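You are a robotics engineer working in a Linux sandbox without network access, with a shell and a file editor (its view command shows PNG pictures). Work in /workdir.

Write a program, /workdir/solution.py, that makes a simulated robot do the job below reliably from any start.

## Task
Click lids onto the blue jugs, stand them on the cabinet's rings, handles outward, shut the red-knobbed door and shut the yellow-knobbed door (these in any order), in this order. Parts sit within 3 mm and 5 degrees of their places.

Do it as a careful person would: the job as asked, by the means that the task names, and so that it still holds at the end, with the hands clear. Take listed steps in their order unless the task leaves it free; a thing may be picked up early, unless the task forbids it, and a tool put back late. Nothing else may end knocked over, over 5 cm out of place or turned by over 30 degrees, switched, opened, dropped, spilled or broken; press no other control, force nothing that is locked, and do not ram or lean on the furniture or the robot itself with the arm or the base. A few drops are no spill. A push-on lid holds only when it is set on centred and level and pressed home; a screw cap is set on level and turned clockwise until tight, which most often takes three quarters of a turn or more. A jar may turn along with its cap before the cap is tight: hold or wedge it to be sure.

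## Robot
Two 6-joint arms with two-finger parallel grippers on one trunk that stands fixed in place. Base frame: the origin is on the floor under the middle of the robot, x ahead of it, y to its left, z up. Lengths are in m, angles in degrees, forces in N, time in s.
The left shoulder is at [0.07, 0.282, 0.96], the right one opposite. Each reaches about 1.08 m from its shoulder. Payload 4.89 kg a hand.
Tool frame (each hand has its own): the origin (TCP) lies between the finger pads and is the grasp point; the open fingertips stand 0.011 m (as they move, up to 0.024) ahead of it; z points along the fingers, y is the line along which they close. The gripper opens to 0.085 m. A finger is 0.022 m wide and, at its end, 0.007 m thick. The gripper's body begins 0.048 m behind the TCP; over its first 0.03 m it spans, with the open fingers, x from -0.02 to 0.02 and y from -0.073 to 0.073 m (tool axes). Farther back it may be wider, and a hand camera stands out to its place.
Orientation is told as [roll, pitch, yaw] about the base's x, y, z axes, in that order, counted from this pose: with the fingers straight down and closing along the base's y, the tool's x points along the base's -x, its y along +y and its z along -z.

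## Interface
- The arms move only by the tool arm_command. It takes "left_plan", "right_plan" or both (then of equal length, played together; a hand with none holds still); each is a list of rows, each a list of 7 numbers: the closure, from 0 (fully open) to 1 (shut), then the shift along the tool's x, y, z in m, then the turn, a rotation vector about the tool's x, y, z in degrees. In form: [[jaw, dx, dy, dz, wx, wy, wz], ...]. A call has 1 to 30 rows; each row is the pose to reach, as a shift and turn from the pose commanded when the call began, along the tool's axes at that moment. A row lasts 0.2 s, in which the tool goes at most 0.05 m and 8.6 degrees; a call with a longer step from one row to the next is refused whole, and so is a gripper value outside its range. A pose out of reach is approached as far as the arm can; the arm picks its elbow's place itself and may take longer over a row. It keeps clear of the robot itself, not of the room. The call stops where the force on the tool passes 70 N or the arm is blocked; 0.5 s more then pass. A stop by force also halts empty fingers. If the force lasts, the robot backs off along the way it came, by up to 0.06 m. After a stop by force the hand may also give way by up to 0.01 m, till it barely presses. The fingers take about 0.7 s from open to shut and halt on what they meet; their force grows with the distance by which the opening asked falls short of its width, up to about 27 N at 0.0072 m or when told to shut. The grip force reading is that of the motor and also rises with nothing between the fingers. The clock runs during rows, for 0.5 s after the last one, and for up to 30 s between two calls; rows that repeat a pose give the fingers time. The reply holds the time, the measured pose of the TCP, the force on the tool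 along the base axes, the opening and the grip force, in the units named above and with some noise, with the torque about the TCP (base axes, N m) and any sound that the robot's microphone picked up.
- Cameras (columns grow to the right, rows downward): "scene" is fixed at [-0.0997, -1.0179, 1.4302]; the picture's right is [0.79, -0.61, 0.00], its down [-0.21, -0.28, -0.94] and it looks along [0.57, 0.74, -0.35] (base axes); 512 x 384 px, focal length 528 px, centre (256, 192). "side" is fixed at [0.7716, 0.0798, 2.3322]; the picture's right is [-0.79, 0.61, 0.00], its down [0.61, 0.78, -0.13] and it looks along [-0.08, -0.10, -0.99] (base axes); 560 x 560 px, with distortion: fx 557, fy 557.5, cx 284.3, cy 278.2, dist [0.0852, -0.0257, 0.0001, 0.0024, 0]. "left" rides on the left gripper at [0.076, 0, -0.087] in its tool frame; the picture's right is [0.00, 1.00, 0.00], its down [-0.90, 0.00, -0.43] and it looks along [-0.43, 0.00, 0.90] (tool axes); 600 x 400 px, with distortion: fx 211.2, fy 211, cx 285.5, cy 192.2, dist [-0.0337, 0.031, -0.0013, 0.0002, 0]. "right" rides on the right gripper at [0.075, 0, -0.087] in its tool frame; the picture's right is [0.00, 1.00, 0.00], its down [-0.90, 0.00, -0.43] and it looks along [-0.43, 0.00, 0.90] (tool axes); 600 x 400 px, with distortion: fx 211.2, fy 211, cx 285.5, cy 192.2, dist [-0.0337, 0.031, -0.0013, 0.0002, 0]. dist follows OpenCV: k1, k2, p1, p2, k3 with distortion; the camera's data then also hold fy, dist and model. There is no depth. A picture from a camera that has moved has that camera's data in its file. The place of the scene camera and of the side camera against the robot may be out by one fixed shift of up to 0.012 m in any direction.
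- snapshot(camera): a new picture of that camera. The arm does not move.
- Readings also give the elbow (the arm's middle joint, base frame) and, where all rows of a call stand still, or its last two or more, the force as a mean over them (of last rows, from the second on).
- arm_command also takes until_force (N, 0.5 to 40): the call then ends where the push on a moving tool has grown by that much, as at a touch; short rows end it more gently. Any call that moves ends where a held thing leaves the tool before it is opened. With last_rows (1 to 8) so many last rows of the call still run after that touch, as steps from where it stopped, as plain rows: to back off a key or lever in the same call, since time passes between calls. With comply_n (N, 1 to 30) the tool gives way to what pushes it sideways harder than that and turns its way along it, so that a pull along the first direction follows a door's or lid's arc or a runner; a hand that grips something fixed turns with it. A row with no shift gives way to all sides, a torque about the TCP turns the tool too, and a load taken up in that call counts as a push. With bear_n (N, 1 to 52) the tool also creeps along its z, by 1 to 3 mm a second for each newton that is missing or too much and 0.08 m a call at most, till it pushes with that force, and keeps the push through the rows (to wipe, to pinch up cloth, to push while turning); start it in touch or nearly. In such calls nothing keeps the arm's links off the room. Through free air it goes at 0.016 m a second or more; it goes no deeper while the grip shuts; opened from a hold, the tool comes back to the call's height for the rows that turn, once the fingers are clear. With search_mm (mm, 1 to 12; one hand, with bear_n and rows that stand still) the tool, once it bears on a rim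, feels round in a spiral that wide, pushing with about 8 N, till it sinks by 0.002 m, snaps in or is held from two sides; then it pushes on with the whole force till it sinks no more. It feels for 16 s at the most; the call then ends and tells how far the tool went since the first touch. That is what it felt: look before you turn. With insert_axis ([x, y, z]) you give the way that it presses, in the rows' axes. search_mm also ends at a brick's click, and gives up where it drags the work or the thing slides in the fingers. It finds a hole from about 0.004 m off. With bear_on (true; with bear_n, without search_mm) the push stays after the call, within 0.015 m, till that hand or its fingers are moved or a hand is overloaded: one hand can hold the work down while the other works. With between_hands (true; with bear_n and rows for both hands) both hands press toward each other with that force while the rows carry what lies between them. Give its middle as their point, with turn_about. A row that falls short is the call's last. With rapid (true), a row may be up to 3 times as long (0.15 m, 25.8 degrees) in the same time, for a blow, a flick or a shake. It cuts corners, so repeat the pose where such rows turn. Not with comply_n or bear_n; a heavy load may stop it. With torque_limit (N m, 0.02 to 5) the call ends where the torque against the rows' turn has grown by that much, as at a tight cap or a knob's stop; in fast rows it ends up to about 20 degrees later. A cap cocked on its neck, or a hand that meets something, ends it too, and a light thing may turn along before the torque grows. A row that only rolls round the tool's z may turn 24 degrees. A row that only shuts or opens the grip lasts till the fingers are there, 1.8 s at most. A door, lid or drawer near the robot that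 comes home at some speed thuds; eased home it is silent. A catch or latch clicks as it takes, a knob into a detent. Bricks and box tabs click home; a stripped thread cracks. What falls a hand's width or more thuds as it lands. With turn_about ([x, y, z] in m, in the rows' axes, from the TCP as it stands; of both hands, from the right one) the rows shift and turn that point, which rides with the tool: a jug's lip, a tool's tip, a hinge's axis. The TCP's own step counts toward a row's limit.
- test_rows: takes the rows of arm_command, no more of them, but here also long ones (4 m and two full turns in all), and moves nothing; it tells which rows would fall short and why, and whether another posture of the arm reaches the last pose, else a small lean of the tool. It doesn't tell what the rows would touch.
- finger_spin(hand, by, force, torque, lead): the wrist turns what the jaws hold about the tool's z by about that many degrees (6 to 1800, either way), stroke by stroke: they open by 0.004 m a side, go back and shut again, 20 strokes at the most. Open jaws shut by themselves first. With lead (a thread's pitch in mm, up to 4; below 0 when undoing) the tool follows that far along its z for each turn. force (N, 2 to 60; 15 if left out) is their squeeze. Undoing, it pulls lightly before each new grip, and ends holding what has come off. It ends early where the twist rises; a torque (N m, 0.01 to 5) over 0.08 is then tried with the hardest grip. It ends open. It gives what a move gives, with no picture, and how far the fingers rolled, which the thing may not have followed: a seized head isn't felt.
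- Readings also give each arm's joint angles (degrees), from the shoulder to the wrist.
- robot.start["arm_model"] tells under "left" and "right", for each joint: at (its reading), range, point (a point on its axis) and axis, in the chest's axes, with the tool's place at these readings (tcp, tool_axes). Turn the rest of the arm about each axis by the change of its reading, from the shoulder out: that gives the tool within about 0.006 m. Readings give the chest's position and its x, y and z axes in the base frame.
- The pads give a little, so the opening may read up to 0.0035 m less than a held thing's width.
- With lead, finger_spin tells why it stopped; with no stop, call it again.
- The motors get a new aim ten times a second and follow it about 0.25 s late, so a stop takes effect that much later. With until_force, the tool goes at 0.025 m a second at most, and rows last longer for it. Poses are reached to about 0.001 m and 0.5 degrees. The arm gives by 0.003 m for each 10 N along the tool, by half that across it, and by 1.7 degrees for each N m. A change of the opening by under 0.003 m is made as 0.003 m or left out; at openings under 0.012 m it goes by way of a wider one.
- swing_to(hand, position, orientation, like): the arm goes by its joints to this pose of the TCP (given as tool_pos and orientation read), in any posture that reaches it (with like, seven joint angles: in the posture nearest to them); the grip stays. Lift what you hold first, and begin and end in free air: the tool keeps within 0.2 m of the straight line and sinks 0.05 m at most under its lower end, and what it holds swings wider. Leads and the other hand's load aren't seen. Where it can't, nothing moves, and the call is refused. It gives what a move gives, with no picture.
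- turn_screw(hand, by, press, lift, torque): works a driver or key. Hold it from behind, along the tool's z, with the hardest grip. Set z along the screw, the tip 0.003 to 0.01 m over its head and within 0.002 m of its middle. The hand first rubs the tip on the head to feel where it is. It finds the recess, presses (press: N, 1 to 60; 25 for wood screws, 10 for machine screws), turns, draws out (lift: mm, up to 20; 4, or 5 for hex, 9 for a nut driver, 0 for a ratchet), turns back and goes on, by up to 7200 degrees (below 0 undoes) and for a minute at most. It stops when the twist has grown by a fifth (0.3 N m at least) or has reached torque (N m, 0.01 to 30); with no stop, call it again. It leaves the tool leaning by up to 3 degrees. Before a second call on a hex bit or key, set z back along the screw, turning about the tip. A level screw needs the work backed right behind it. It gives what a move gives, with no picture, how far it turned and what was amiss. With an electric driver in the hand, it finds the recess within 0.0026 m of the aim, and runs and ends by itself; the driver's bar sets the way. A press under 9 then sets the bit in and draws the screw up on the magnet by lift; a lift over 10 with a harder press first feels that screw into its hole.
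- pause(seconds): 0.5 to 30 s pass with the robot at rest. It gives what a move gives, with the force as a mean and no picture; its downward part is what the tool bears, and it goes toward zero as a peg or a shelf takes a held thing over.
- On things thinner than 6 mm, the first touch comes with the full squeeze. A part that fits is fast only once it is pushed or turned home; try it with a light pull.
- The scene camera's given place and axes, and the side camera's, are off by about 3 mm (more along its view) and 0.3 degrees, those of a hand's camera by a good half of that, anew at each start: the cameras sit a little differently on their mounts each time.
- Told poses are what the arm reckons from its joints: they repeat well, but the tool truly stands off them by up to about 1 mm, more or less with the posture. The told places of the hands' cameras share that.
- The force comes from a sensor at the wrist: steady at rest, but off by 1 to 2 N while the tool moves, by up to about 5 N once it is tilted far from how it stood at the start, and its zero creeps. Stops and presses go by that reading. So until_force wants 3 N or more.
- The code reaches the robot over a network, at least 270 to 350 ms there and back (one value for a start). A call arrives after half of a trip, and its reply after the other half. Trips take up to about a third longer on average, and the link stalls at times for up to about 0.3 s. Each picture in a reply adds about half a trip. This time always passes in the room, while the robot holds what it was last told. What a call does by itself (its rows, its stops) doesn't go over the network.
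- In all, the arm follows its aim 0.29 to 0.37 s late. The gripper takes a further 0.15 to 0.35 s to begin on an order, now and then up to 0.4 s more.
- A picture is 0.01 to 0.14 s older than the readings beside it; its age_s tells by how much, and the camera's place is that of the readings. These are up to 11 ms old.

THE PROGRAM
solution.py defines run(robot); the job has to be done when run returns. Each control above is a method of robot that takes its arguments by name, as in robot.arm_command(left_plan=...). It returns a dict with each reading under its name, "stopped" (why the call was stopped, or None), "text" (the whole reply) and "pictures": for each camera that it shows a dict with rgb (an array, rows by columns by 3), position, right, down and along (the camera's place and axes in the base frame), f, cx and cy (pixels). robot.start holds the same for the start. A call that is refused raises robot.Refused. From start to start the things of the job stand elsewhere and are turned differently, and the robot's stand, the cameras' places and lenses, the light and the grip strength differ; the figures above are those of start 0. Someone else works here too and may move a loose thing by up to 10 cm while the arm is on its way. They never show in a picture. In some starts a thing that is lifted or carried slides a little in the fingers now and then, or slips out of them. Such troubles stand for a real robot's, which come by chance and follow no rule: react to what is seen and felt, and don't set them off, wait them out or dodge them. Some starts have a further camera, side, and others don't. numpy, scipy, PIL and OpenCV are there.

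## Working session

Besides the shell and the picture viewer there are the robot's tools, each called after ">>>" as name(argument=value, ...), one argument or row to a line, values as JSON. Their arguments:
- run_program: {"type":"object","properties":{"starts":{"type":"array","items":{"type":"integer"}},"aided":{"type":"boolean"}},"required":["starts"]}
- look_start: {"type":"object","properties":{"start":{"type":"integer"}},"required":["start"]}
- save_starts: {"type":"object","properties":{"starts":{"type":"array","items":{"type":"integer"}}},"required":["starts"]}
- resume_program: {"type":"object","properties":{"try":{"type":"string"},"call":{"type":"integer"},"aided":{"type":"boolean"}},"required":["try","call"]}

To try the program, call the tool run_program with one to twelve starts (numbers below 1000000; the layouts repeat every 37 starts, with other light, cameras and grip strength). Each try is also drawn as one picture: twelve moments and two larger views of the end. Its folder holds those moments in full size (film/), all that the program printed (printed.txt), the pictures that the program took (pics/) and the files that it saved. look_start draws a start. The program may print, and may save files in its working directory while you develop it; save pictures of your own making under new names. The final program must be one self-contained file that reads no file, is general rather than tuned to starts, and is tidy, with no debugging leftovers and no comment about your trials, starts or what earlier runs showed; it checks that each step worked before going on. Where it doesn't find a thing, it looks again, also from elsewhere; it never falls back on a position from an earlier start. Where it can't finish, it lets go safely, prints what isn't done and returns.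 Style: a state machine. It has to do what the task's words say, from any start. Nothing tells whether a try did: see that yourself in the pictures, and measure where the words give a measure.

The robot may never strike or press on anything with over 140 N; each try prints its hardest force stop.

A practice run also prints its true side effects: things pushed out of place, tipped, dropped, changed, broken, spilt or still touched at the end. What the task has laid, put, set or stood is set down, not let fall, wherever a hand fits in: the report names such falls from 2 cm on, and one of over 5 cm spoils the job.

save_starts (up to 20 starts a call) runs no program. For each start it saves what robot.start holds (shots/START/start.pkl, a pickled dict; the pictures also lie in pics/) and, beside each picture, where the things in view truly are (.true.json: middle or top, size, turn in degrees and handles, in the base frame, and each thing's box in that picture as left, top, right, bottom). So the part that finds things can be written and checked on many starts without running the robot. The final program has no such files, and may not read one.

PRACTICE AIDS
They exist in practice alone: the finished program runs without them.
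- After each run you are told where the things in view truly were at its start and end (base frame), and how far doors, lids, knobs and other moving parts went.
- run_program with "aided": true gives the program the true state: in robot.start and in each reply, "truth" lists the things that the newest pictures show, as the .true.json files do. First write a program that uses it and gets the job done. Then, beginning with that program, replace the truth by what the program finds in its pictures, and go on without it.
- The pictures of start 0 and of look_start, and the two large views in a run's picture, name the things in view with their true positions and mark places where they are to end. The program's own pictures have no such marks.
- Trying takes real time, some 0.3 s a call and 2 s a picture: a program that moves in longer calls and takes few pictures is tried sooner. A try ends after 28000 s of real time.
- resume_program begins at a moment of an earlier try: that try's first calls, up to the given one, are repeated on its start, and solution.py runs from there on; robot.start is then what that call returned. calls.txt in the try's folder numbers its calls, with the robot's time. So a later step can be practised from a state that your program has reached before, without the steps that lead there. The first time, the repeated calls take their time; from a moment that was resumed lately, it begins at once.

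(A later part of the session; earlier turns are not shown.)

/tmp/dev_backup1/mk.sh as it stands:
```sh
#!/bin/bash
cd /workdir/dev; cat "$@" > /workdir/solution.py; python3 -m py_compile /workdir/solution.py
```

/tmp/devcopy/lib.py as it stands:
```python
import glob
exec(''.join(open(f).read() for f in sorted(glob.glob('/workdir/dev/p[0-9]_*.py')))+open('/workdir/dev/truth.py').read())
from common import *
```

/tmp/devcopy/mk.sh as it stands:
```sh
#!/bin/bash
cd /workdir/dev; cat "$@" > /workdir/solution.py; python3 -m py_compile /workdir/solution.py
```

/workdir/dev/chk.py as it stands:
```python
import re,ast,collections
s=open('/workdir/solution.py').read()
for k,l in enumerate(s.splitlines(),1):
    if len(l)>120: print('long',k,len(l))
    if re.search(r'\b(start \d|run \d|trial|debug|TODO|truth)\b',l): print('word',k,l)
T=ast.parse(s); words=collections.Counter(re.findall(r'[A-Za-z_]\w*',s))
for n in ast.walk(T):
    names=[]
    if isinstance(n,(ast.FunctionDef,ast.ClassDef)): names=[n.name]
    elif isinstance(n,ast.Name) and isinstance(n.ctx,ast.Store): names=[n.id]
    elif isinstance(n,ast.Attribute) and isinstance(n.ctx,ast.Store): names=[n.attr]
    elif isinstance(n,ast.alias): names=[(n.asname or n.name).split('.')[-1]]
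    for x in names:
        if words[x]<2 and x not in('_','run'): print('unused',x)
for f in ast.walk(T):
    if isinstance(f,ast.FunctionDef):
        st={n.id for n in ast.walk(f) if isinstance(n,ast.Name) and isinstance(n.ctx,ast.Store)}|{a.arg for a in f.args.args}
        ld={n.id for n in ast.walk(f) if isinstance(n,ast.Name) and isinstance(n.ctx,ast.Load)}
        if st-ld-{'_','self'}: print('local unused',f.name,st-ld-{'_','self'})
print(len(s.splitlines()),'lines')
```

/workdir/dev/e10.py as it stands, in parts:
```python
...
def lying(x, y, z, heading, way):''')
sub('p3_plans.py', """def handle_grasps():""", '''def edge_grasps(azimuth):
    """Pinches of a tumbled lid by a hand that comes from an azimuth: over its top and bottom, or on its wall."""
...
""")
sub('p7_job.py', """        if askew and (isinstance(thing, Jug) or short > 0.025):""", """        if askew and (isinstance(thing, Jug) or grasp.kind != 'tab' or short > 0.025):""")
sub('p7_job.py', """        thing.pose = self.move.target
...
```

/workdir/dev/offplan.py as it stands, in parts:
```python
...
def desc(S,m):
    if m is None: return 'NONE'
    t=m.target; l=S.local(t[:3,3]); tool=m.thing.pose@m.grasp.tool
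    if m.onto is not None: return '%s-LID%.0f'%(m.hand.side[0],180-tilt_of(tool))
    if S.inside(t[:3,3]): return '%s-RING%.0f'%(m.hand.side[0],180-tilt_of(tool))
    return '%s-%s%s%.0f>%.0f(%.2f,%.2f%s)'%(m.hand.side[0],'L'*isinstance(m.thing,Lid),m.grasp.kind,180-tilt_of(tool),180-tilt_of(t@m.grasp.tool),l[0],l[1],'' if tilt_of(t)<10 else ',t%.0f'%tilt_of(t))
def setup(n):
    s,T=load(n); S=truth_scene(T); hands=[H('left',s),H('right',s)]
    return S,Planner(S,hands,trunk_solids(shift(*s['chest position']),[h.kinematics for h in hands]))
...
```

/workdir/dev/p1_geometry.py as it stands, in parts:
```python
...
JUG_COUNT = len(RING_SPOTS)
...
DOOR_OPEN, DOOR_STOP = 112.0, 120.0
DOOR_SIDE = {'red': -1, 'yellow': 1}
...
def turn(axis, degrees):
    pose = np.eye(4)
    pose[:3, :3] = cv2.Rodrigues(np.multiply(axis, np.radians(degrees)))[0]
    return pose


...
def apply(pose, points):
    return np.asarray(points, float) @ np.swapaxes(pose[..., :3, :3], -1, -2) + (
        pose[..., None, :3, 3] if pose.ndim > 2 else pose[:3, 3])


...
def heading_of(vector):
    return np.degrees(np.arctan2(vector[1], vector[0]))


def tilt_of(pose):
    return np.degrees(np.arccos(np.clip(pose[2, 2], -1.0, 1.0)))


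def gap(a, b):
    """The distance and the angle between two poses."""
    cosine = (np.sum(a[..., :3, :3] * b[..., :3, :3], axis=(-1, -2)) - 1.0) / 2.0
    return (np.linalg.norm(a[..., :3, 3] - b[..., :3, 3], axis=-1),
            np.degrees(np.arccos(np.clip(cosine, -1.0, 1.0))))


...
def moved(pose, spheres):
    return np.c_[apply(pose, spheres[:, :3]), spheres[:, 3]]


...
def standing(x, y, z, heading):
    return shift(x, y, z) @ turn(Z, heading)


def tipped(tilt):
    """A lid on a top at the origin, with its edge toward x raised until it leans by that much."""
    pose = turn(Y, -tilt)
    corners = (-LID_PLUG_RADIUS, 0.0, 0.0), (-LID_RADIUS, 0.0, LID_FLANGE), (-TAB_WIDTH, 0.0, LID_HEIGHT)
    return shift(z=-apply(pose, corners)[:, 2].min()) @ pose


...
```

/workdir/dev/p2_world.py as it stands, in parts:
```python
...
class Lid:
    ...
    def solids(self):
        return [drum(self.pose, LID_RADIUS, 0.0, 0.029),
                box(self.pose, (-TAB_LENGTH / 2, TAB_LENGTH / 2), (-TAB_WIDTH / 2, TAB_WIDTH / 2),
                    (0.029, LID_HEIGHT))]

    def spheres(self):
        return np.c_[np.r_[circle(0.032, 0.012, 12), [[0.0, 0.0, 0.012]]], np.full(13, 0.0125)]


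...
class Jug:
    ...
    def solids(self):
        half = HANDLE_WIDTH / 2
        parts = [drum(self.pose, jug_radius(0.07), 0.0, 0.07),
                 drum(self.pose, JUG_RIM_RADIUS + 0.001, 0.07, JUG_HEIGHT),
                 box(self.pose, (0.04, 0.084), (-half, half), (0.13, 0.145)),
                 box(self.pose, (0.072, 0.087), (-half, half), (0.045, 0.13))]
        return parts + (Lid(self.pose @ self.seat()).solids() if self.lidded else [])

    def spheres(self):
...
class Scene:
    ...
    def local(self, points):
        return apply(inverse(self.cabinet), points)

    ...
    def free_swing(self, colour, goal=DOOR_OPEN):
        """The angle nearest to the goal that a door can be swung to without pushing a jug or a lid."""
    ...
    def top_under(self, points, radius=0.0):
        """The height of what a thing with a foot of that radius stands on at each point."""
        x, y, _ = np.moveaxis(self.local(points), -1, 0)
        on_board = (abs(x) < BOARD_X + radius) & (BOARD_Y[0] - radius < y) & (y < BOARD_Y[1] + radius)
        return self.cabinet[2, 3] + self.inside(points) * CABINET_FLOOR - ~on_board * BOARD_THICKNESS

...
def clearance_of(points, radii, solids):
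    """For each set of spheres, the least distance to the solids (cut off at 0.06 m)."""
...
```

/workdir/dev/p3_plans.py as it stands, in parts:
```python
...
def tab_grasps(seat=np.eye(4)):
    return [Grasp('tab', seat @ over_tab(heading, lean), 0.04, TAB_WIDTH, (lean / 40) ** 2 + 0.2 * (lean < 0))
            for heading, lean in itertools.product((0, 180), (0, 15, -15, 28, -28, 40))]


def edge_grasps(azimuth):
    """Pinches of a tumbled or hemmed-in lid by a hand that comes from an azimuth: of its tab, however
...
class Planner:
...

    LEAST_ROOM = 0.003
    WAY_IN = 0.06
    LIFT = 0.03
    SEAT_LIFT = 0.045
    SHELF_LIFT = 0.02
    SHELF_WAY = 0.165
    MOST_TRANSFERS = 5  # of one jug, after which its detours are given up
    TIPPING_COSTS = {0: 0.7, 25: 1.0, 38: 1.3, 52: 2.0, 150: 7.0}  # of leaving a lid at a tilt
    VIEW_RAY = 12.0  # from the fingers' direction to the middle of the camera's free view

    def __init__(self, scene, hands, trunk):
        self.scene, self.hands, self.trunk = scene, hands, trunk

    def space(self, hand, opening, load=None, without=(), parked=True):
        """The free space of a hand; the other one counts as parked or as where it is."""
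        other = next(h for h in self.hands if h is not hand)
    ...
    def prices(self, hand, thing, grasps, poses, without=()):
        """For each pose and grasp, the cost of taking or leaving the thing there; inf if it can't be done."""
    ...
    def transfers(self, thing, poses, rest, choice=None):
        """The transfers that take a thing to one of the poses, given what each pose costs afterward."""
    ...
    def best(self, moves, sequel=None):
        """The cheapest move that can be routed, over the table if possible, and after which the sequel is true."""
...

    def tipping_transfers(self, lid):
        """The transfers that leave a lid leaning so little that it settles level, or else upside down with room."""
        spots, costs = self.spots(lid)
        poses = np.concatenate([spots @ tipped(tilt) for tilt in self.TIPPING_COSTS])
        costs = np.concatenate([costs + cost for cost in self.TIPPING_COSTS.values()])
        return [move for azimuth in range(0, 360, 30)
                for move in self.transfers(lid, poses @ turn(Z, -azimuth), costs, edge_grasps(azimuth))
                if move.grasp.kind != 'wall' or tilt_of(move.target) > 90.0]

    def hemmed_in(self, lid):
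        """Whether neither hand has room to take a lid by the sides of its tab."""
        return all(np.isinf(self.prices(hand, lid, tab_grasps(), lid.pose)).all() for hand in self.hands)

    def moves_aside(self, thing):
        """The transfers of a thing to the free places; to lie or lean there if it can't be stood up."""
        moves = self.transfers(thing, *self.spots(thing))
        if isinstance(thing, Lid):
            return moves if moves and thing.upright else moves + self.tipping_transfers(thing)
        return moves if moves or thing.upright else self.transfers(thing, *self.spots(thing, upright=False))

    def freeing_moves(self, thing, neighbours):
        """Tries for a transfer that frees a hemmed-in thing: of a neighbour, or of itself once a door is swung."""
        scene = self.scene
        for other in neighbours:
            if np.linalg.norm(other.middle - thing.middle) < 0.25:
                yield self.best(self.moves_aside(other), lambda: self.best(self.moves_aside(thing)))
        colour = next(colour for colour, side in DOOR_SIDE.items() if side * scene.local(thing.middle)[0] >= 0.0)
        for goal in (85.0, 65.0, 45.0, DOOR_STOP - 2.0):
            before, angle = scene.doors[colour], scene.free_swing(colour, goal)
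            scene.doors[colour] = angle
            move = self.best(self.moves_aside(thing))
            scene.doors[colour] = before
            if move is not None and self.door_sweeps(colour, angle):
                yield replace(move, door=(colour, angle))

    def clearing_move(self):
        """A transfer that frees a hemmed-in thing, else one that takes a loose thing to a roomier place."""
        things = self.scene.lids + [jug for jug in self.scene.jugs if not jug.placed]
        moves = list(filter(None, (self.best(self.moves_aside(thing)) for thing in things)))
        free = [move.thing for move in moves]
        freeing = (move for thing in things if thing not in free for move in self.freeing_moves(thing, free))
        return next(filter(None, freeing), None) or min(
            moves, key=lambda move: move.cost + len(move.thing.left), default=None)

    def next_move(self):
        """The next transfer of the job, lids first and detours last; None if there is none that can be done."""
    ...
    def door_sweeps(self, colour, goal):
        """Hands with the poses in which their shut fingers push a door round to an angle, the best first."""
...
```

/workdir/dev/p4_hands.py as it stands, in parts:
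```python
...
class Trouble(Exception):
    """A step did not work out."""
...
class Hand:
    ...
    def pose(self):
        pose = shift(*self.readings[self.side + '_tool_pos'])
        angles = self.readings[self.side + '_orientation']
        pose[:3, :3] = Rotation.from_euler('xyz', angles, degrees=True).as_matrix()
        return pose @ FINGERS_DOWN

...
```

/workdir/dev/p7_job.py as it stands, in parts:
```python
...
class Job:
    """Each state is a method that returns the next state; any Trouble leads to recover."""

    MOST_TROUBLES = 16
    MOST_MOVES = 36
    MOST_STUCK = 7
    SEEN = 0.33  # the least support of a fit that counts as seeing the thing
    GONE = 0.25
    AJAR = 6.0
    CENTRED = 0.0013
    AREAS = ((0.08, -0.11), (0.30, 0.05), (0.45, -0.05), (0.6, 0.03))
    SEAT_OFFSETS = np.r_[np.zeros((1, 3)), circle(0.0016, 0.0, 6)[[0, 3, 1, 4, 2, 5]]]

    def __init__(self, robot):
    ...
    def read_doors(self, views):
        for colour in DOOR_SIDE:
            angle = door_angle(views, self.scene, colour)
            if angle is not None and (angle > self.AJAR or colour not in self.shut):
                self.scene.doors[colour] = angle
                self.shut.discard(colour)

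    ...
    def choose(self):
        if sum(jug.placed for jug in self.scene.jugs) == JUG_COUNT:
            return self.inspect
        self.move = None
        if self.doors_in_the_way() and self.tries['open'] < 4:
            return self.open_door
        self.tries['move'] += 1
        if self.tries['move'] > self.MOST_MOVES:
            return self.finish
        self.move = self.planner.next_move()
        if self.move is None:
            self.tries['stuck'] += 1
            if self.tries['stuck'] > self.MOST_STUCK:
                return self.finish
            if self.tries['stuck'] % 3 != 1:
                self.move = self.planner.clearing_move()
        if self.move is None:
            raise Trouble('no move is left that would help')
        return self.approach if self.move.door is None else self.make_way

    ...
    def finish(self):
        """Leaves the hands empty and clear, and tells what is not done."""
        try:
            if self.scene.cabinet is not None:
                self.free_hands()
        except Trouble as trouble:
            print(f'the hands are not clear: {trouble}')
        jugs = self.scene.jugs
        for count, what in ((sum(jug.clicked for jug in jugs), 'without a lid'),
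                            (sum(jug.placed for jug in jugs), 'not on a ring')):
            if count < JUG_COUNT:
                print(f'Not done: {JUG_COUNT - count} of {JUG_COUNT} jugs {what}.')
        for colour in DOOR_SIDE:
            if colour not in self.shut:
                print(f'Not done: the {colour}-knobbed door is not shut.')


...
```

```bash
cd /workdir/dev; python3 - <<'E'
s=open('p3_plans.py').read()
a=s.index("    def freeing_moves(self, thing, neighbours):"); b=s.index("    def clearing_move(self):")
new='''    def move_past_door(self, thing):
        """A transfer of a thing aside for which the door next to it is swung first; None if that doesn't help."""
        scene = self.scene
        colour = next(colour for colour, side in DOOR_SIDE.items() if side * scene.local(thing.middle)[0] >= 0.0)
        for goal in (85.0, 65.0, 45.0, DOOR_STOP - 2.0, 20.0):
            before, angle = scene.doors[colour], scene.free_swing(colour, goal)
            scene.doors[colour] = angle
            move = self.best(self.moves_aside(thing))
            scene.doors[colour] = before
            if move is not None and self.door_sweeps(colour, angle):
                return replace(move, door=(colour, angle))
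        return None

    def moves_away(self, neighbour, thing):
        """The transfers of a neighbour aside, at a higher cost the nearer it stays to the thing."""
        return [replace(move, cost=move.cost + 15.0 * max(0.35 - gap(move.target, thing.pose)[0], 0.0))
                for move in self.moves_aside(neighbour)]

    def freeing_moves(self, thing, others):
        """Tries for a transfer that frees a hemmed-in thing: of a neighbour, of itself past a door, or of both."""
        neighbours = [other for other in others if np.linalg.norm(other.middle - thing.middle) < 0.25]
        for neighbour in neighbours:
            yield self.best(self.moves_away(neighbour, thing), lambda: self.best(self.moves_aside(thing)))
        yield self.move_past_door(thing)
        for neighbour in neighbours:
            yield self.best(self.moves_away(neighbour, thing), lambda: self.move_past_door(thing))

'''
open('p3_plans.py','w').write(s[:a]+new+s[b:])
E
cat > q61.py <<'E'
from offplan import *
def case(n,u,v,tilt,az,tab=0):
    S,P=setup(n)
    jug=min(S.jugs,key=lambda j:np.linalg.norm(S.local(j.middle)[:2]-(u,v)))
    for j in S.jugs:
        if j is not jug and j.upright: j.tab=0.0; j.clicked=True
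    S.jugs=[j for j in S.jugs if j is jug or j.clicked]
    z=S.top_under(apply(S.cabinet,(u,v,0)))-S.cabinet[2,3]
    lid=Lid(S.cabinet@standing(u,v,z,az)@tipped(tilt)@turn(Z,tab),upright=tilt==0); S.lids=[lid]
    lid.pose[:2,3]+=(apply(S.cabinet,(u,v,0))-lid.middle)[:2]
    sp=moved(lid.pose,lid.spheres())
    sol=[s for s in S.solids((lid,)) if not s.support]
    if clearance_of(sp[None,:,:3],sp[:,3],sol)[0]<0: return None
    return S,P,lid
def free(S,P,lid):
    out=[]; clear=0
    for it in range(9):
        m=P.next_move()
        if m is None:
            clear+=1
            if clear>4: break
            out.append('CLEAR'); m=P.clearing_move()
        out.append(desc(S,m))
        if m is None: break
        if m.door: out.append('DOOR %s %.0f'%m.door)
        if m.onto is not None: return out,True
        m.thing.left.append(m.thing.pose); m.thing.pose=m.target
        if isinstance(m.thing,Lid) and tilt_of(m.target)<90:
            m.thing.upright=True; p=m.target[:3,3]; m.thing.pose=standing(*p[:2],S.top_under(p),heading_of(m.target[:3,1]))
    return out,False
if __name__=='__main__':
  for tilt,az in eval(sys.argv[1]):
    t=time.time(); c=case(22,0.235,0.058,tilt,az)
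    print(tilt,az,free(*c) if c else None,'%.0fs'%(time.time()-t),flush=True)
E
(timeout 280 python3 q61.py "[(160,0),(160,90),(0,0)]" > o1.txt 2>&1 &) ; timeout 280 python3 q61.py "[(160,180),(160,270),(180,0)]" > o2.txt 2>&1; sleep 5; cat o1.txt o2.txt
```

```text
160 0 (['CLEAR', 'r-Lwall12>5(0.30,-0.12,t150)', 'DOOR yellow 45', 'r-Lwall15>5(0.11,-0.08,t150)', 'r-Ledge64>52(0.11,-0.08,t38)', 'r-LID40'], True) 21s
160 90 (['CLEAR', 'r-Ledge70>52(0.00,-0.09,t38)', 'DOOR yellow 65', 'r-LID40'], True) 17s
0 0 (['CLEAR', 'r-Lstub28>28(0.30,-0.12)', 'DOOR yellow 20', 'r-Lstub40>40(0.37,-0.12)', 'r-rim45>45(0.11,-0.08)', 'r-LID0'], True) 28s
160 180 (['CLEAR', 'r-rim45>45(0.49,-0.12)', 'CLEAR', 'r-Lwall47>25(0.30,0.01,t150)', 'DOOR yellow 65', 'CLEAR', 'r-Lwall32>25(0.30,-0.06,t150)', 'DOOR yellow 85', 'CLEAR', 'r-handle40>40(-0.11,-0.09)', 'r-Ledge64>52(0.11,-0.08,t38)', 'r-LID0'], True) 47s
160 270 (['CLEAR', 'r-Lwall39>5(0.30,-0.12,t150)', 'DOOR yellow 45', 'r-Ledge64>52(0.11,-0.08,t38)', 'r-rim45>45(0.00,-0.09)', 'r-LID0'], True) 20s
180 0 (['CLEAR', 'r-rim45>45(0.49,-0.12)', 'CLEAR', 'r-Lwall55>25(0.30,0.01,t150)', 'DOOR yellow 65', 'CLEAR', 'r-Lwall32>25(0.30,-0.06,t150)', 'DOOR yellow 85', 'CLEAR', 'r-handle40>40(-0.11,-0.09)', 'r-Ledge64>52(0.11,-0.08,t38)', 'r-LID0'], True) 46s
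```

```bash
cd /workdir/dev; python3 - <<'E'
s=open('p3_plans.py').read()
a=s.index("    def move_past_door(self, thing):"); b=s.index("    def clearing_move(self):")
new='''    def moves_away(self, thing, pose):
        """The transfers of a thing aside, at a higher cost the nearer it stays to a pose."""
        return [replace(move, cost=move.cost + 15.0 * max(0.35 - gap(move.target, pose)[0], 0.0))
                for move in self.moves_aside(thing)]

    def move_past_door(self, thing):
        """A transfer of a thing aside for which the door next to it is swung first; None if that doesn't help."""
        scene = self.scene
        colour = next(colour for colour, side in DOOR_SIDE.items() if side * scene.local(thing.middle)[0] >= 0.0)
        for goal in (85.0, 65.0, 45.0, DOOR_STOP - 2.0, 20.0):
            before, angle = scene.doors[colour], scene.free_swing(colour, goal)
            scene.doors[colour] = angle
            move = self.best(self.moves_away(thing, thing.pose))
            scene.doors[colour] = before
            if move is not None and self.door_sweeps(colour, angle):
                return replace(move, door=(colour, angle))
        return None

    def freeing_moves(self, thing, others):
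        """Tries for a transfer that frees a hemmed-in thing: of a neighbour, of itself past a door, or of both."""
        neighbours = [other for other in others if np.linalg.norm(other.middle - thing.middle) < 0.25]
        for neighbour in neighbours:
            yield self.best(self.moves_away(neighbour, thing.pose), lambda: self.best(self.moves_aside(thing)))
        yield self.move_past_door(thing)
        for neighbour in neighbours:
            yield self.best(self.moves_away(neighbour, thing.pose), lambda: self.move_past_door(thing))

'''
open('p3_plans.py','w').write(s[:a]+new+s[b:])
s=open('p7_job.py').read()
old=s[s.index("        self.move = self.planner.next_move()"):s.index("        return self.approach if self.move.door is None")]
new='''        self.move = self.planner.next_move()
        if self.move is None and self.tries['clearing'] < 2 * self.tries['stuck']:
            self.tries['clearing'] += 1
            self.move = self.planner.clearing_move()
        if self.move is None:
            self.tries['stuck'] += 1
            if self.tries['stuck'] > self.MOST_STUCK:
                return self.finish
            raise Trouble('no move is left that would help')
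'''
s=s.replace(old,new).replace("MOST_STUCK = 7","MOST_STUCK = 4").replace("self.tries['open'] < 4","self.tries['open'] < 7")
open('p7_job.py','w').write(s)
s=open('q61.py').read()
s=s[:s.index("if __name__")].replace("clear>4","clear>6")+'''if __name__=='__main__':
  rng=np.random.default_rng(int(sys.argv[1]))
  while True:
    n=int(rng.integers(37)); side=rng.choice([1,1,-1]); u=side*rng.uniform(0.23,0.33); v=rng.uniform(-0.05,0.13)
    tilt=rng.choice([0,0,0,160,180]); az=int(rng.integers(12))*30; tab=int(rng.integers(12))*15
    t=time.time(); c=case(n,u,v,tilt,az,tab)
    if c: print(n,'%.3f %.3f'%(u,v),tilt,az,tab,*free(*c)[::-1],'%.0fs'%(time.time()-t),flush=True)
'''
open('q61.py','w').write(s)
E
sed -n 298,358p p6_things.py
(timeout 240 python3 q61.py 1 > o1.txt 2>&1 &) ; timeout 240 python3 q61.py 2 > o2.txt 2>&1; sleep 1; cat o1.txt o2.txt
```

```text
def unmoved_things(views, scene, remembered):
    """The remembered things that are still about where they were, or hidden on their rings; each with its merit."""
    for thing in (thing for thing in remembered if not thing.missed):
        screens = Scene(scene.cabinet, scene.doors, [other for other in remembered if other is not thing]).screens()
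        near = nearest_views(views, thing, screens)
        found = fit_again(near, thing, screens)
        if merit_of(found) > 0.45:
            thing.pose = found.pose
            yield thing, lid_of(found, near, screens, True)[1] if isinstance(thing, Lid) else merit_of(found) + 0.1
        elif isinstance(thing, Jug) and thing.placed and min(scene.doors.values()) < 45.0:
            yield thing, 1.0


def likeliest(merits, kind, least, scene):
    """The supposed things of a kind, up to their number, that have the most merit and room beside each other."""
    chosen, beside = [], Scene(jugs=scene.jugs if kind is Lid else [])
    for thing in sorted(merits, key=merits.get, reverse=True):
        if (isinstance(thing, kind) and merits[thing] > least and scene.has_room_for(thing)
                and beside.off_things(thing.middle) > 0.002 and not any(collide(thing, other) for other in chosen)):
            chosen.append(thing)
    return chosen[:JUG_COUNT]


def inherit(things, remembered):
    """Takes each new one of the things for the likest remembered one that is missing; returns the others of these."""
    def unlikeness(old):
        return np.linalg.norm(old.middle - thing.middle) + (isinstance(old, Jug) and old.lidded != thing.lidded)

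    missing = [old for old in remembered if old not in things]
    for thing in things:
        if thing not in remembered and missing:
            old = missing.pop(np.argmin([unlikeness(old) for old in missing]))
            thing.failures = old.failures
            if isinstance(old, Jug) and old.clicked:
                thing.clicked, thing.tab = True, thing.tab if thing.lidded and thing.upright else old.tab
    return missing


def take_stock(views, scene, jugs, lids):
    """Puts the jugs and lids that the views show into the scene, with what is known of the remembered ones;
    returns the merit of each."""
    scene.jugs, scene.lids = [], []
    merits = dict([*resting_things(views, scene), *unmoved_things(views, scene, jugs + lids)])
    scene.jugs = likeliest(merits, Jug, SURE + 0.05, scene)
    if len(scene.jugs) < JUG_COUNT:
        merits.update(tumbled_jugs(views, scene))
        scene.jugs = likeliest(merits, Jug, LIKELY, scene)
    looking_bare = [jug for jug in scene.jugs if not jug.lidded]
    scene.lost = inherit(scene.jugs, jugs)
    for jug in scene.jugs:
        jug.tab = jug.tab if jug.clicked else None
    scene.lids = [lid for lid in likeliest(merits, Lid, SURE + 0.3, scene) if lid.upright]
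    merits.update(tumbled_lids(views, scene))
    if len(likeliest(merits, Lid, SURE, scene)) + sum(jug.clicked for jug in jugs) > JUG_COUNT:
        for jug in looking_bare:
            jug.tab, jug.clicked = None, False
    scene.lids = likeliest(merits, Lid, LIKELY, scene)[:JUG_COUNT - sum(jug.clicked for jug in scene.jugs)]
    inherit(scene.lids, lids)
    return {thing: merits[thing] for thing in scene.jugs + scene.lids}


17 0.325 -0.024 180 330 30 True ['CLEAR', 'r-rim15>15(-0.00,-0.08)', 'r-Lwall55>25(0.37,-0.06,t150)', 'r-Ledge60>52(0.37,-0.06,t38)', 'r-Lstub60>60(0.37,-0.12)', 'r-LID15'] 19s
11 -0.313 0.024 0 210 90 True ['l-LID0'] 0s
3 0.305 0.047 180 90 75 True ['CLEAR', 'r-flat35>35(0.00,-0.08)', 'CLEAR', 'r-Lwall55>25(-0.49,-0.12,t150)', 'DOOR yellow 85', 'r-Ledge64>65(-0.56,-0.12,t25)', 'l-LID15'] 37s
29 0.275 -0.026 0 120 60 True ['CLEAR', 'r-rim15>15(-0.11,-0.09)', 'r-LID15'] 8s
33 0.256 0.085 0 90 75 True ['CLEAR', 'r-rim45>45(-0.11,-0.09)', 'CLEAR', 'r-Lstub40>40(0.56,-0.12)', 'DOOR yellow 65', 'r-LID28'] 34s
17 0.326 0.080 180 90 90 True ['CLEAR', 'r-rim15>15(-0.00,-0.08)', 'CLEAR', 'r-Lwall55>25(-0.11,-0.08,t150)', 'DOOR yellow 85', 'r-Ledge60>52(-0.11,-0.08,t38)', 'r-Lstub60>60(0.11,-0.08)', 'r-LID0'] 42s
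34 0.246 0.125 0 180 45 True ['r-LID0'] 0s
4 0.308 0.060 160 270 165 False ['CLEAR', 'r-flat60>60(0.00,-0.09)', 'CLEAR', 'r-Lwall45>5(-0.11,-0.08,t150)', 'DOOR yellow 85', 'r-Lwall5>5(-0.11,-0.08,t150)', 'r-Lwall5>5(-0.11,-0.08,t150)', 'r-Lwall5>5(-0.11,-0.08,t150)', 'r-Lwall5>5(-0.11,-0.08,t150)', 'r-Lwall5>5(-0.11,-0.08,t150)', 'r-Lwall5>5(-0.11,-0.08,t150)', 'r-Lwall5>5(-0.11,-0.08,t150)'] 49s
15 0.283 0.033 0 0 75 True ['r-Lstub60>60(0.11,-0.08)', 'r-shelve65>65(-0.00,-0.08)', 'r-LID0'] 7s
23 -0.289 -0.003 180 120 150 True ['l-Lwall55>25(-0.30,0.01,t150)', 'l-Ledge64>52(-0.11,-0.08,t38)', 'l-shelve65>65(-0.37,-0.12)', 'r-LID15'] 11s
30 0.260 0.097 0 30 60 True ['CLEAR', 'r-Lstub40>40(-0.11,-0.09)', 'DOOR yellow 85', 'r-LID0'] 18s
7 0.286 -0.023 160 150 120 True ['CLEAR', 'r-rim15>15(-0.11,-0.09)', 'r-Lwall39>25(0.11,-0.09,t150)', 'r-Ledge60>52(0.11,-0.09,t38)', 'r-LID0'] 16s
24 -0.293 0.124 0 300 120 True ['l-LID15'] 0s
14 0.249 0.012 0 180 120 True ['CLEAR', 'r-Ltab28>28(-0.11,-0.09)', 'DOOR yellow 65', 'r-flat60>60(0.11,-0.08)', 'r-LID0'] 22s
32 -0.262 0.116 160 60 75 True ['l-Lwall8>5(-0.30,0.08,t150)', 'l-Ledge60>52(-0.30,0.08,t38)', 'l-rim67>15(-0.49,0.08)', 'l-LID0'] 5s
32 0.315 0.066 160 150 60 False ['r-Lwall12>5(0.30,0.08,t150)', 'r-Lwall5>5(0.30,0.08,t150)', 'r-Lwall5>5(0.30,0.08,t150)', 'r-Lwall5>5(0.30,0.08,t150)', 'r-Lwall5>5(0.30,0.08,t150)', 'r-Lwall5>5(0.30,0.08,t150)', 'r-Lwall5>5(0.30,0.08,t150)', 'r-Lwall5>5(0.30,0.08,t150)', 'r-Lwall5>5(0.30,0.08,t150)'] 10s
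21 0.289 0.105 0 150 75 True ['CLEAR', 'r-Lstub40>40(-0.11,-0.09)', 'DOOR yellow 45', 'r-LID15'] 34s
23 0.282 -0.011 0 30 90 True ['r-Lstub28>28(0.30,0.08)', 'r-LID0'] 3s
```

```bash
cd /workdir/dev; python3 - <<'E'
s=open('p3_plans.py').read()
a=s.index("    def tipping_transfers(self, lid):"); b=s.index("    def hemmed_in(self, lid):")
new='''    def tipping_transfers(self, lid):
        """The transfers that leave a lid leaning so little that it settles level, or else upside down with room."""
        spots, spot_costs = self.spots(lid)
        pinches = [grasp for grasp in edge_grasps(0.0) if grasp.kind == 'edge']
        poses, costs = [], []
        for tilt, cost in self.TIPPING_COSTS.items():
            poses.append(spots @ tipped(tilt))
            costs.append(spot_costs + cost)
            if tilt > 90.0:
                onward = np.min([self.prices(hand, lid, pinches, poses[-1]) for hand in self.hands], axis=(0, 2))
                tried = np.sum([gap(poses[-1], pose)[0] < 0.04 for pose in [lid.pose, *lid.left]], axis=0)
                costs[-1] += np.minimum(onward, 6.0) + 2.0 * tried
        poses, costs = np.concatenate(poses), np.concatenate(costs)
        return [move for azimuth in range(0, 360, 30)
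                for move in self.transfers(lid, poses @ turn(Z, -azimuth), costs, edge_grasps(azimuth))
                if move.grasp.kind != 'wall' or tilt_of(move.target) > 90.0]

'''
s=s[:a]+new+s[b:]
s=s.replace("52: 2.0, 150: 7.0}","52: 2.0, 150: 6.0}")
open('p3_plans.py','w').write(s)
s=open('p7_job.py').read()
old=s[s.index("        jugs = self.scene.jugs\n        for count, what"):s.index("        for colour in DOOR_SIDE:\n            if colour not in self.shut:\n                print")]
new='''        jugs = self.scene.jugs
        for count, what in ((len(jugs), 'not found'),
                            (sum(jug.clicked for jug in jugs + self.scene.lost), 'without a lid'),
                            (sum(jug.placed for jug in jugs), 'not on a ring')):
            if count < JUG_COUNT:
                print(f'Not done: {JUG_COUNT - count} of {JUG_COUNT} jugs {what}.')
'''
open('p7_job.py','w').write(s.replace(old,new))
s=open('q61.py').read()
s=s.replace("  while True:\n","""  for c in eval(sys.argv[2]):
    t=time.time(); print(c,*free(*case(*c))[::-1],'%.0fs'%(time.time()-t),flush=True)
  while True:
""").replace("u=side*rng.uniform(0.23,0.33); v=rng.uniform(-0.05,0.13)","u=side*rng.uniform(0.0,0.55); v=rng.uniform(-0.15,0.2)").replace("rng.choice([0,0,0,160,180])","rng.choice([0,90,160,160,180])")
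open('q61.py','w').write(s)
E
(timeout 240 python3 q61.py 3 "[(4,0.308,0.06,160,270,165),(22,0.235,0.058,160,180,0)]" > o1.txt 2>&1 &) ; timeout 240 python3 q61.py 4 "[(32,0.315,0.066,160,150,60),(22,0.235,0.058,180,0,0)]" > o2.txt 2>&1; sleep 1; cat o1.txt o2.txt
```

```text
(4, 0.308, 0.06, 160, 270, 165) True ['CLEAR', 'r-flat60>60(0.00,-0.09)', 'CLEAR', 'r-Lwall41>5(-0.11,-0.08,t150)', 'DOOR yellow 85', 'r-Ledge60>52(-0.11,-0.08,t38)', 'r-LID0'] 34s
(22, 0.235, 0.058, 160, 180, 0) True ['CLEAR', 'r-rim45>45(0.49,-0.12)', 'CLEAR', 'r-Lwall47>25(-0.11,-0.09,t150)', 'DOOR yellow 65', 'r-Ledge60>52(-0.11,-0.09,t38)', 'r-LID28'] 29s
21 0.526 -0.051 160 90 105 True ['r-Ledge71>52(0.56,-0.12,t38)', 'r-LID40'] 1s
24 -0.161 -0.149 0 330 165 True ['r-LID15'] 1s
11 0.490 0.055 90 60 75 True ['r-Lstub33>60(0.49,-0.06)', 'r-LID28'] 2s
7 -0.017 0.097 160 120 45 False ['CLEAR', 'l-tab0>0(-0.37,-0.06)', 'CLEAR', 'r-tab0>0(0.37,-0.12)', 'CLEAR', 'l-rim0>0(-0.49,0.08)', 'CLEAR', 'l-tab0>0(-0.37,-0.06)', 'CLEAR', 'r-tab0>0(0.37,-0.12)', 'CLEAR', 'l-handle10>10(-0.49,0.08)'] 55s
(32, 0.315, 0.066, 160, 150, 60) True ['r-Lwall12>5(-0.11,-0.08,t150)', 'l-Ledge60>52(-0.11,-0.08,t38)', 'r-LID0'] 6s
(22, 0.235, 0.058, 180, 0, 0) True ['CLEAR', 'r-rim45>45(0.49,-0.12)', 'CLEAR', 'r-Lwall55>25(-0.11,-0.09,t150)', 'DOOR yellow 65', 'r-Ledge60>52(-0.11,-0.09,t38)', 'r-LID28'] 30s
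26 -0.281 0.192 180 0 75 True ['CLEAR', 'l-handle10>10(0.00,-0.08)', 'l-Lwall25>5(-0.37,0.08,t150)', 'l-Ledge60>52(-0.37,0.08,t38)', 'l-LID0'] 11s
22 0.441 -0.089 90 240 150 True ['r-Lwall45>25(0.37,-0.12,t150)', 'r-Ledge60>52(0.37,-0.12,t38)', 'r-rim45>45(0.11,-0.08)', 'r-LID0'] 11s
```

```bash
cd /workdir/dev; cat > q62.py <<'E'
from offplan import *
# where can a lid be taken at all, with no jugs around (best door angle)?
n=int(sys.argv[1]); S,P=setup(n); S.jugs=[]
G=[g for a in range(0,360,30) for g in edge_grasps(a)]
vs=[-0.16,-0.1,-0.04,0.05,0.1,0.15,0.21]; us=np.r_[-0.6,-0.45,-0.33,-0.28,-0.235,-0.125,-0.06,0,0.06,0.125,0.235,0.28,0.33,0.4,0.5,0.6]
for tilt,azs in ((0,(0,45,90,135)),(160,(0,90,180,270)),(90,(0,90,180,270))):
  print('tilt',tilt,'   ',' '.join('%5.2f'%u for u in us))
  for v in vs:
    row=[]
    for u in us:
      c=''
      for az in azs:
        z=S.top_under(apply(S.cabinet,(u,v,0)))-S.cabinet[2,3]
        lid=Lid(S.cabinet@standing(u,v,z,az)@tipped(tilt),upright=tilt==0); S.lids=[lid]
        lid.pose[:2,3]+=(apply(S.cabinet,(u,v,0))-lid.middle)[:2]
        S.doors={'red':112,'yellow':112}
        sp=moved(lid.pose,lid.spheres())
        if clearance_of(sp[None,:,:3],sp[:,3],[s for s in S.solids((lid,)) if not s.support])[0]<-0.001: c+='.'; continue
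        r='X'
        for door in (112,65,20):
            if abs(u)<0.18 and door<112: break
            S.doors={'red':door,'yellow':door}
            if any(np.isfinite(P.prices(h,lid,G+(tab_grasps() if tilt==0 else []),lid.pose)).any() for h in (P.hands[::-1] if u>-0.2 else P.hands)):
                r='o' if door==112 else 'd'; break
        c+=r
      row.append(c)
    print('%6.2f     '%v,'  '.join(row),flush=True)
E
(timeout 200 python3 q62.py 23 > o1.txt 2>&1 &) ; timeout 200 python3 q62.py 22 > o2.txt 2>&1; sleep 1; cat o2.txt o1.txt
```

```text
tilt 0     -0.60 -0.45 -0.33 -0.28 -0.23 -0.12 -0.06  0.00  0.06  0.12  0.23  0.28  0.33  0.40  0.50  0.60
 -0.16      oooo  oooo  oooo  ....  ....  oooo  oooo  oooo  oooo  oooo  ....  ....  oooo  oooo  oooo  XoXo
 -0.10      oooo  oooo  oooo  ....  ....  oooo  oooo  oooo  oooo  oooo  ....  ....  oooo  oooo  oooo  XoXo
 -0.04      oooo  oooo  oooo  oooo  ....  oooo  oooo  oooo  oooo  oooo  ....  dodo  oooo  oooo  oooo  XXXX
  0.05      oooo  oooo  oooo  oooo  oooo  oooo  oooo  oooo  oooo  oooo  dXdX  odod  dodo  odod  XXXX  XXXX
  0.10      oooo  oooo  oooo  oooo  oooo  oooo  oooo  oooo  oooo  oooo  dXdX  dddd  dddd  XXXX  XXXX  XXXX
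  0.15      oooo  oooo  oooo  oooo  oooo  ....  ....  ....  ....  ....  XXXX  XXXX  XXXX  XXXX  XXXX  XXXX
  0.21      oooo  oooo  oooo  oooo  oooo  XoXo  XXXX  XXXX  XXXX  XXXX  XXXX  XXXX  XXXX  XXXX  XXXX  XXXX
tilt 160     -0.60 -0.45 -0.33 -0.28 -0.23 -0.12 -0.06  0.00  0.06  0.12  0.23  0.28  0.33  0.40  0.50  0.60
 -0.16      oooo  oooo  oooo  ....  ....  oooo  oooo  oooo  oooo  oooo  ....  ....  oooo  oooo  oooo  oooo
 -0.10      oooo  oooo  oooo  ..o.  ....  oooo  oooo  oooo  oooo  oooo  ....  o...  oooo  oooo  oooo  XXoo
 -0.04      oooo  oooo  oooo  oooo  ....  oooo  oooo  oooo  oooo  oooo  ....  oddo  oooo  oooo  odoo  XXXX
  0.05      oooo  oooo  oooo  oooo  oooo  oooo  oooo  oooo  oooo  oooo  dddd  oddd  dddo  dooo  XXXX  XXXX
  0.10      oooo  oooo  oooo  oooo  oooo  oXXo  oXoo  oXoo  oXoo  XXoo  dddd  dXdd  dXdd  XXdX  XXXX  XXXX
  0.15      oooo  oooo  oooo  oooo  oooo  ....  ....  ....  ....  ....  XXXX  XXdd  XXXX  XXXX  XXXX  XXXX
  0.21      oooo  oooo  oooo  oooo  oooo  oooo  XoXo  XXXX  XXXX  XXXX  XXXX  XXXX  XXXX  XXXX  XXXX  XXXX
tilt 90     -0.60 -0.45 -0.33 -0.28 -0.23 -0.12 -0.06  0.00  0.06  0.12  0.23  0.28  0.33  0.40  0.50  0.60
 -0.16      oooo  oooo  oooo  ..o.  o...  oooo  oooo  oooo  oooo  oooo  ..o.  o...  oooo  oooo  oooo  oooo
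 -0.10      oooo  oooo  oooo  ooo.  ....  oooo  oooo  oooo  oooo  oooo  ....  odo.  oooo  oooo  oooo  oooo
 -0.04      oooo  oooo  oooo  oooo  ..o.  oooo  oooo  oooo  oooo  oooo  d...  dddo  oooo  oooo  oooo  XXXX
  0.05      oooo  oooo  oooo  oooo  oooo  oooo  oooo  oooo  oooo  oooo  Xdod  dodd  oooo  oooo  XXXX  XXXX
  0.10      oooo  oooo  oooo  oooo  oooo  oooo  oooo  oooo  oooo  oooo  Xddd  dddd  dddd  XdXo  XXXX  XXXX
  0.15      oooo  oooo  oooo  oooo  oooo  ...X  ...o  ...o  ...o  ...o  Xddd  dddd  Xddd  XXXX  XXXX  XXXX
  0.21      oooo  oooo  oooo  oooo  oooo  Xooo  XXXX  XXXX  XXXX  XXXX  XXXX  XXXX  XXXX  XXXX  XXXX  XXXX
tilt 0     -0.60 -0.45 -0.33 -0.28 -0.23 -0.12 -0.06  0.00  0.06  0.12  0.23  0.28  0.33  0.40  0.50  0.60
 -0.16      oooo  oooo  oooo  ....  ....  oooo  oooo  oooo  oooo  oooo  ....  ....  oooo  oooo  oooo  oooo
 -0.10      oooo  oooo  oooo  ....  ....  oooo  oooo  oooo  oooo  oooo  ....  ....  oooo  oooo  oooo  oooo
 -0.04      oooo  oooo  oooo  oooo  ....  oooo  oooo  oooo  oooo  oooo  ....  oooo  oooo  oooo  oooo  oooo
  0.05      oooo  oooo  oooo  oooo  oooo  oXoX  oooo  oooo  oooo  oXoX  oooo  oooo  oooo  oooo  oooo  oooo
  0.10      oooo  oooo  oooo  oooo  oooo  oXoX  oooo  oooo  oooo  XXXX  oooo  oooo  oooo  oooo  oooo  oooo
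  0.15      oooo  oooo  oooo  oooo  oooo  ....  ....  ....  ....  ....  oooo  oooo  oooo  oooo  oooo  oooo
  0.21      oooo  oooo  oooo  oooo  oooo  XXXX  XXXX  XXXX  XXXX  XXXX  oooo  oooo  oooo  oooo  oooo  oooo
tilt 160     -0.60 -0.45 -0.33 -0.28 -0.23 -0.12 -0.06  0.00  0.06  0.12  0.23  0.28  0.33  0.40  0.50  0.60
 -0.16      oooo  oooo  oooo  ....  ....  oooo  oooo  oooo  oooo  oooo  ....  ....  oooo  oooo  oooo  Xooo
 -0.10      oooo  oooo  oooo  ..o.  ....  oooo  oooo  oooo  oooo  oooo  ....  o...  oooo  oooo  oooo  Xooo
 -0.04      oooo  oooo  oooo  oooo  ....  oooo  oooo  oooo  oooo  oooo  ....  oooo  oooo  oooo  oooo  oooo
  0.05      oooo  oooo  oooo  oooo  oooo  oXoo  oXoo  oXoo  oooo  oooo  oooo  oooo  oooo  oooo  oooo  oooo
  0.10      oooo  oooo  oooo  oooo  oooo  oXXo  oXoo  oXoo  oXoo  XXoo  oooo  oooo  oooo  oooo  oooo  oooo
  0.15      oooo  oooo  oooo  oooo  oooo  ....  ....  ....  ....  ....  oooo  oooo  oooo  oooo  oooo  oooo
  0.21      oooo  oooo  oooo  oooo  oooo  XXXX  XXXX  XXXX  XXXX  XXXX  oooo  oooo  oooo  oooo  oooo  oooo
tilt 90     -0.60 -0.45 -0.33 -0.28 -0.23 -0.12 -0.06  0.00  0.06  0.12  0.23  0.28  0.33  0.40  0.50  0.60
 -0.16      oooo  oooo  oooo  ..o.  o...  oooo  oooo  oooo  oooo  oooo  ..o.  o...  oooo  oooo  oooo  oXoo
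 -0.10      oooo  oooo  oooo  ooo.  ....  oooo  oooo  oooo  oooo  oooo  ....  ooo.  oooo  oooo  oooo  oooX
 -0.04      oooo  oooo  oooo  oooo  ..o.  oooo  oooo  oooo  oooo  oooo  o...  oooo  oooo  oooo  oooo  oooo
  0.05      oooo  oooo  oooo  oooo  oooo  oooo  oooo  oooo  oooo  oooo  oooo  oooo  oooo  oooo  oooo  oooo
  0.10      oooo  oooo  oooo  oooo  oooo  Xooo  oooo  oooo  oooo  ooXo  oooo  oooo  oooo  oooo  oooo  oooo
  0.15      oooo  oooo  oooo  oooo  oooo  ...o  ...o  ...o  ...o  ...o  oooo  oooo  oooo  oooo  oooo  oooo
  0.21      oooo  oooo  oooo  oooo  oooo  XXXX  XXXX  XXXX  XXXX  XXXX  oooo  oooo  oooo  oooo  oooo  oooo
```

```bash
cd /workdir/dev; ./mk.sh p[1-7]_*.py; python3 chk.py; wc -l ../solution.py; (timeout 100 python3 offplan.py 0 32 > o1.txt 2>&1 &) ; timeout 100 python3 offplan.py 16 35 17 > o2.txt 2>&1; sleep 3; cat o1.txt o2.txt | cut -c1-260
```

```text
2458 lines
2458 ../solution.py
0 OK 9 29s r-LID0 l-LID15 r-flat30>105(0.37,-0.13) r-LID15 l-tab0>0(0.00,-0.09) r-RING65 r-RING55 r-tab15>15(0.11,-0.08) r-RING65
32 OK 9 23s r-LID0 l-rim86>0(-0.37,-0.06) l-LID0 l-rim67>15(0.11,-0.08) r-LID0 r-tab0>0(0.00,-0.08) l-RING65 l-RING65 r-RING65
16 OK 10 19s r-LID0 l-handle10>10(-0.37,0.01) l-LID0 l-rim86>0(-0.11,-0.08) l-LID0 l-RING65 r-tab0>0(0.11,-0.08) l-RING65 l-tab0>0(-0.11,-0.08) r-RING65
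35 OK 10 23s r-LID0 r-LID15 l-handle10>10(-0.49,-0.12) l-LID0 r-tab15>15(0.37,-0.13) r-RING65 l-tab0>0(-0.11,-0.09) r-RING65 l-tab0>0(0.00,-0.09) r-RING65
17 OK 11 24s r-LID15 r-LID0 l-Lstub28>28(-0.56,0.08) l-handle25>25(-0.49,-0.12) l-LID0 l-tab0>0(-0.00,-0.08) r-RING65 r-tab28>28(0.11,-0.08) r-RING65 l-tab0>0(-0.49,-0.12) r-RING65
```

>>> run_program(
  starts=[355,362],
)

```text
start 355: the program ran to its end; ended at 2393 s after 793 calls; force stops 0; side effects: none; picture: runs/044_start355/film.png
truly, at the start (base frame, m): small blue jug middle [0.552, 0.29, 0.796], turned 95.0 degrees; small blue jug middle [0.389, 0.192, 0.796], turned -137.0 degrees; small blue jug middle [1.061, -0.279, 0.796], turned -95.0 degrees; blue lid middle [0.61, -0.013, 0.745], turned -75.0 degrees; blue lid middle [0.698, -0.101, 0.745], turned -35.0 degrees; blue lid middle [0.786, -0.19, 0.745], turned 5.0 degrees; red-knobbed door middle [0.562, 0.079, 0.851], turned to 112.0 degrees (shut 0.0, open 120.0); yellow-knobbed door middle [0.879, -0.237, 0.851], turned to 112.0 degrees (shut 0.0, open 120.0)
truly, at the end (base frame, m): small blue jug middle [0.737, -0.084, 0.796], turned 74.0 degrees; small blue jug middle [0.388, 0.191, 0.796], turned -137.0 degrees; small blue jug middle [1.061, -0.279, 0.796], turned -94.0 degrees; blue lid middle [0.448, 0.443, 0.733], turned 15.0 degrees; blue lid middle [0.4, 0.178, 0.873], turned -30.0 degrees; blue lid middle [0.72, -0.08, 0.873], turned -11.0 degrees; red-knobbed door middle [0.562, 0.079, 0.851], turned to 112.0 degrees (shut 0.0, open 120.0); yellow-knobbed door middle [0.879, -0.237, 0.851], turned to 112.0 degrees (shut 0.0, open 120.0)
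truly, parts that move: red-knobbed door turns from 0 (shut) to 120 (open) degrees: 112 at the start, 112 to 112 on the way, 112 at the end; yellow-knobbed door turns from 0 (shut) to 120 (open) degrees: 112 at the start, 112 to 112 on the way, 112 at the end; teal gift box left outer wall turns from 90 (shut) to 0 (open) degrees: 0 at the start, 0 to 0 on the way, 0 at the end; teal gift box left wall top turns from 90 (shut) to 0 (open) degrees: 0 at the start, 0 to 0 on the way, 0 at the end; teal gift box left inner wall turns from 90 (shut) to 0 (open) degrees: 0 at the start, 0 to 0 on the way, 0 at the end; teal gift box front wall turns from 90 (shut) to 0 (open) degrees: 0 at the start, 0 to 0 on the way, 0 at the end; teal gift box left back ear turns from 90 (shut) to 0 (open) degrees: 0 at the start, 0 to 0 on the way, 0 at the end; teal gift box right front ear turns from 90 (shut) to 0 (open) degrees: 0 at the start, 0 to 0 on the way, 0 at the end
seat_lid: the lid has shifted in the fingers and needs a new grip
recover: the lid has slipped out of the fingers
choose: no move is left that would help
take: a lid is not where it was
take: the fingers did not close on the thing
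take: the fingers did not close on the thing
take: the fingers did not close on the thing
take: the fingers did not close on the thing
take: the fingers did not close on the thing
take: the fingers did not close on the thing
take: the fingers did not close on the thing
take: the fingers did not close on the thing
take: the fingers did not close on the thing
take: the fingers did not close on the thing
take: the fingers did not close on the thing
take: the fingers did not close on the thing
Not done: 1 of 3 jugs without a lid.
Not done: 3 of 3 jugs not on a ring.
Not done: the red-knobbed door is not shut.
Not done: the yellow-knobbed door is not shut.

start 362: the program ran to its end; ended at 1043 s after 450 calls; force stops 0; side effects: none; picture: runs/044_start362/film.png
truly, at the start (base frame, m): small blue jug middle [0.602, 0.258, 0.796], turned 57.0 degrees; small blue jug middle [0.345, 0.208, 0.796], turned -45.0 degrees; small blue jug middle [0.901, -0.303, 0.796], turned -161.0 degrees; blue lid middle [0.549, 0.018, 0.745], turned 129.0 degrees; blue lid middle [0.611, -0.136, 0.745], turned 20.0 degrees; blue lid middle [0.692, -0.23, 0.745], turned 44.0 degrees; red-knobbed door middle [0.491, 0.08, 0.851], turned to 112.0 degrees (shut 0.0, open 120.0); yellow-knobbed door middle [0.808, -0.237, 0.851], turned to 112.0 degrees (shut 0.0, open 120.0); jug cabinet middle [0.765, 0.037, 0.849], turned -45.0 degrees
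truly, at the end (base frame, m): small blue jug middle [0.763, 0.035, 0.806], turned -46.0 degrees; small blue jug middle [0.684, 0.114, 0.806], turned -45.0 degrees; small blue jug middle [0.843, -0.044, 0.806], turned -45.0 degrees; blue lid middle [0.697, 0.127, 0.883], turned -51.0 degrees; blue lid middle [0.776, 0.048, 0.883], turned -72.0 degrees; blue lid middle [0.855, -0.031, 0.883], turned 166.0 degrees; red-knobbed door middle [0.64, 0.04, 0.851], turned to 0.0 degrees (shut 0.0, open 120.0); yellow-knobbed door middle [0.768, -0.088, 0.851], turned to -0.0 degrees (shut 0.0, open 120.0)
truly, parts that move: red-knobbed door turns from 0 (shut) to 120 (open) degrees: 112 at the start, 0 to 112 on the way, 0 at the end; yellow-knobbed door turns from 0 (shut) to 120 (open) degrees: 112 at the start, 0 to 112 on the way, -0 at the end; left glass door turns from 0 (shut) to 95 (open) degrees: 0 at the start, 0 to 0 on the way, 0 at the end; teal gift box right front ear turns from 90 (shut) to 0 (open) degrees: 0 at the start, 0 to 0 on the way, 0 at the end; teal gift box right outer wall turns from 90 (shut) to 0 (open) degrees: 0 at the start, 0 to 0 on the way, 0 at the end; teal gift box right wall top turns from 90 (shut) to 0 (open) degrees: 0 at the start, 0 to 0 on the way, 0 at the end; teal gift box right inner wall turns from 90 (shut) to 0 (open) degrees: 0 at the start, 0 to 0 on the way, 0 at the end; teal gift box front wall turns from 90 (shut) to 0 (open) degrees: 0 at the start, 0 to 0 on the way, 0 at the end
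carry: the load is not seen in the fingers
recover: the jug does not come down to its place
recover: the jug does not come down to its place
recover: the jug does not come down to its place
recover: the jug does not come down to its place
recover: the jug does not come down to its place
recover: the jug does not come down to its place
recover: the jug does not come down to its place
```

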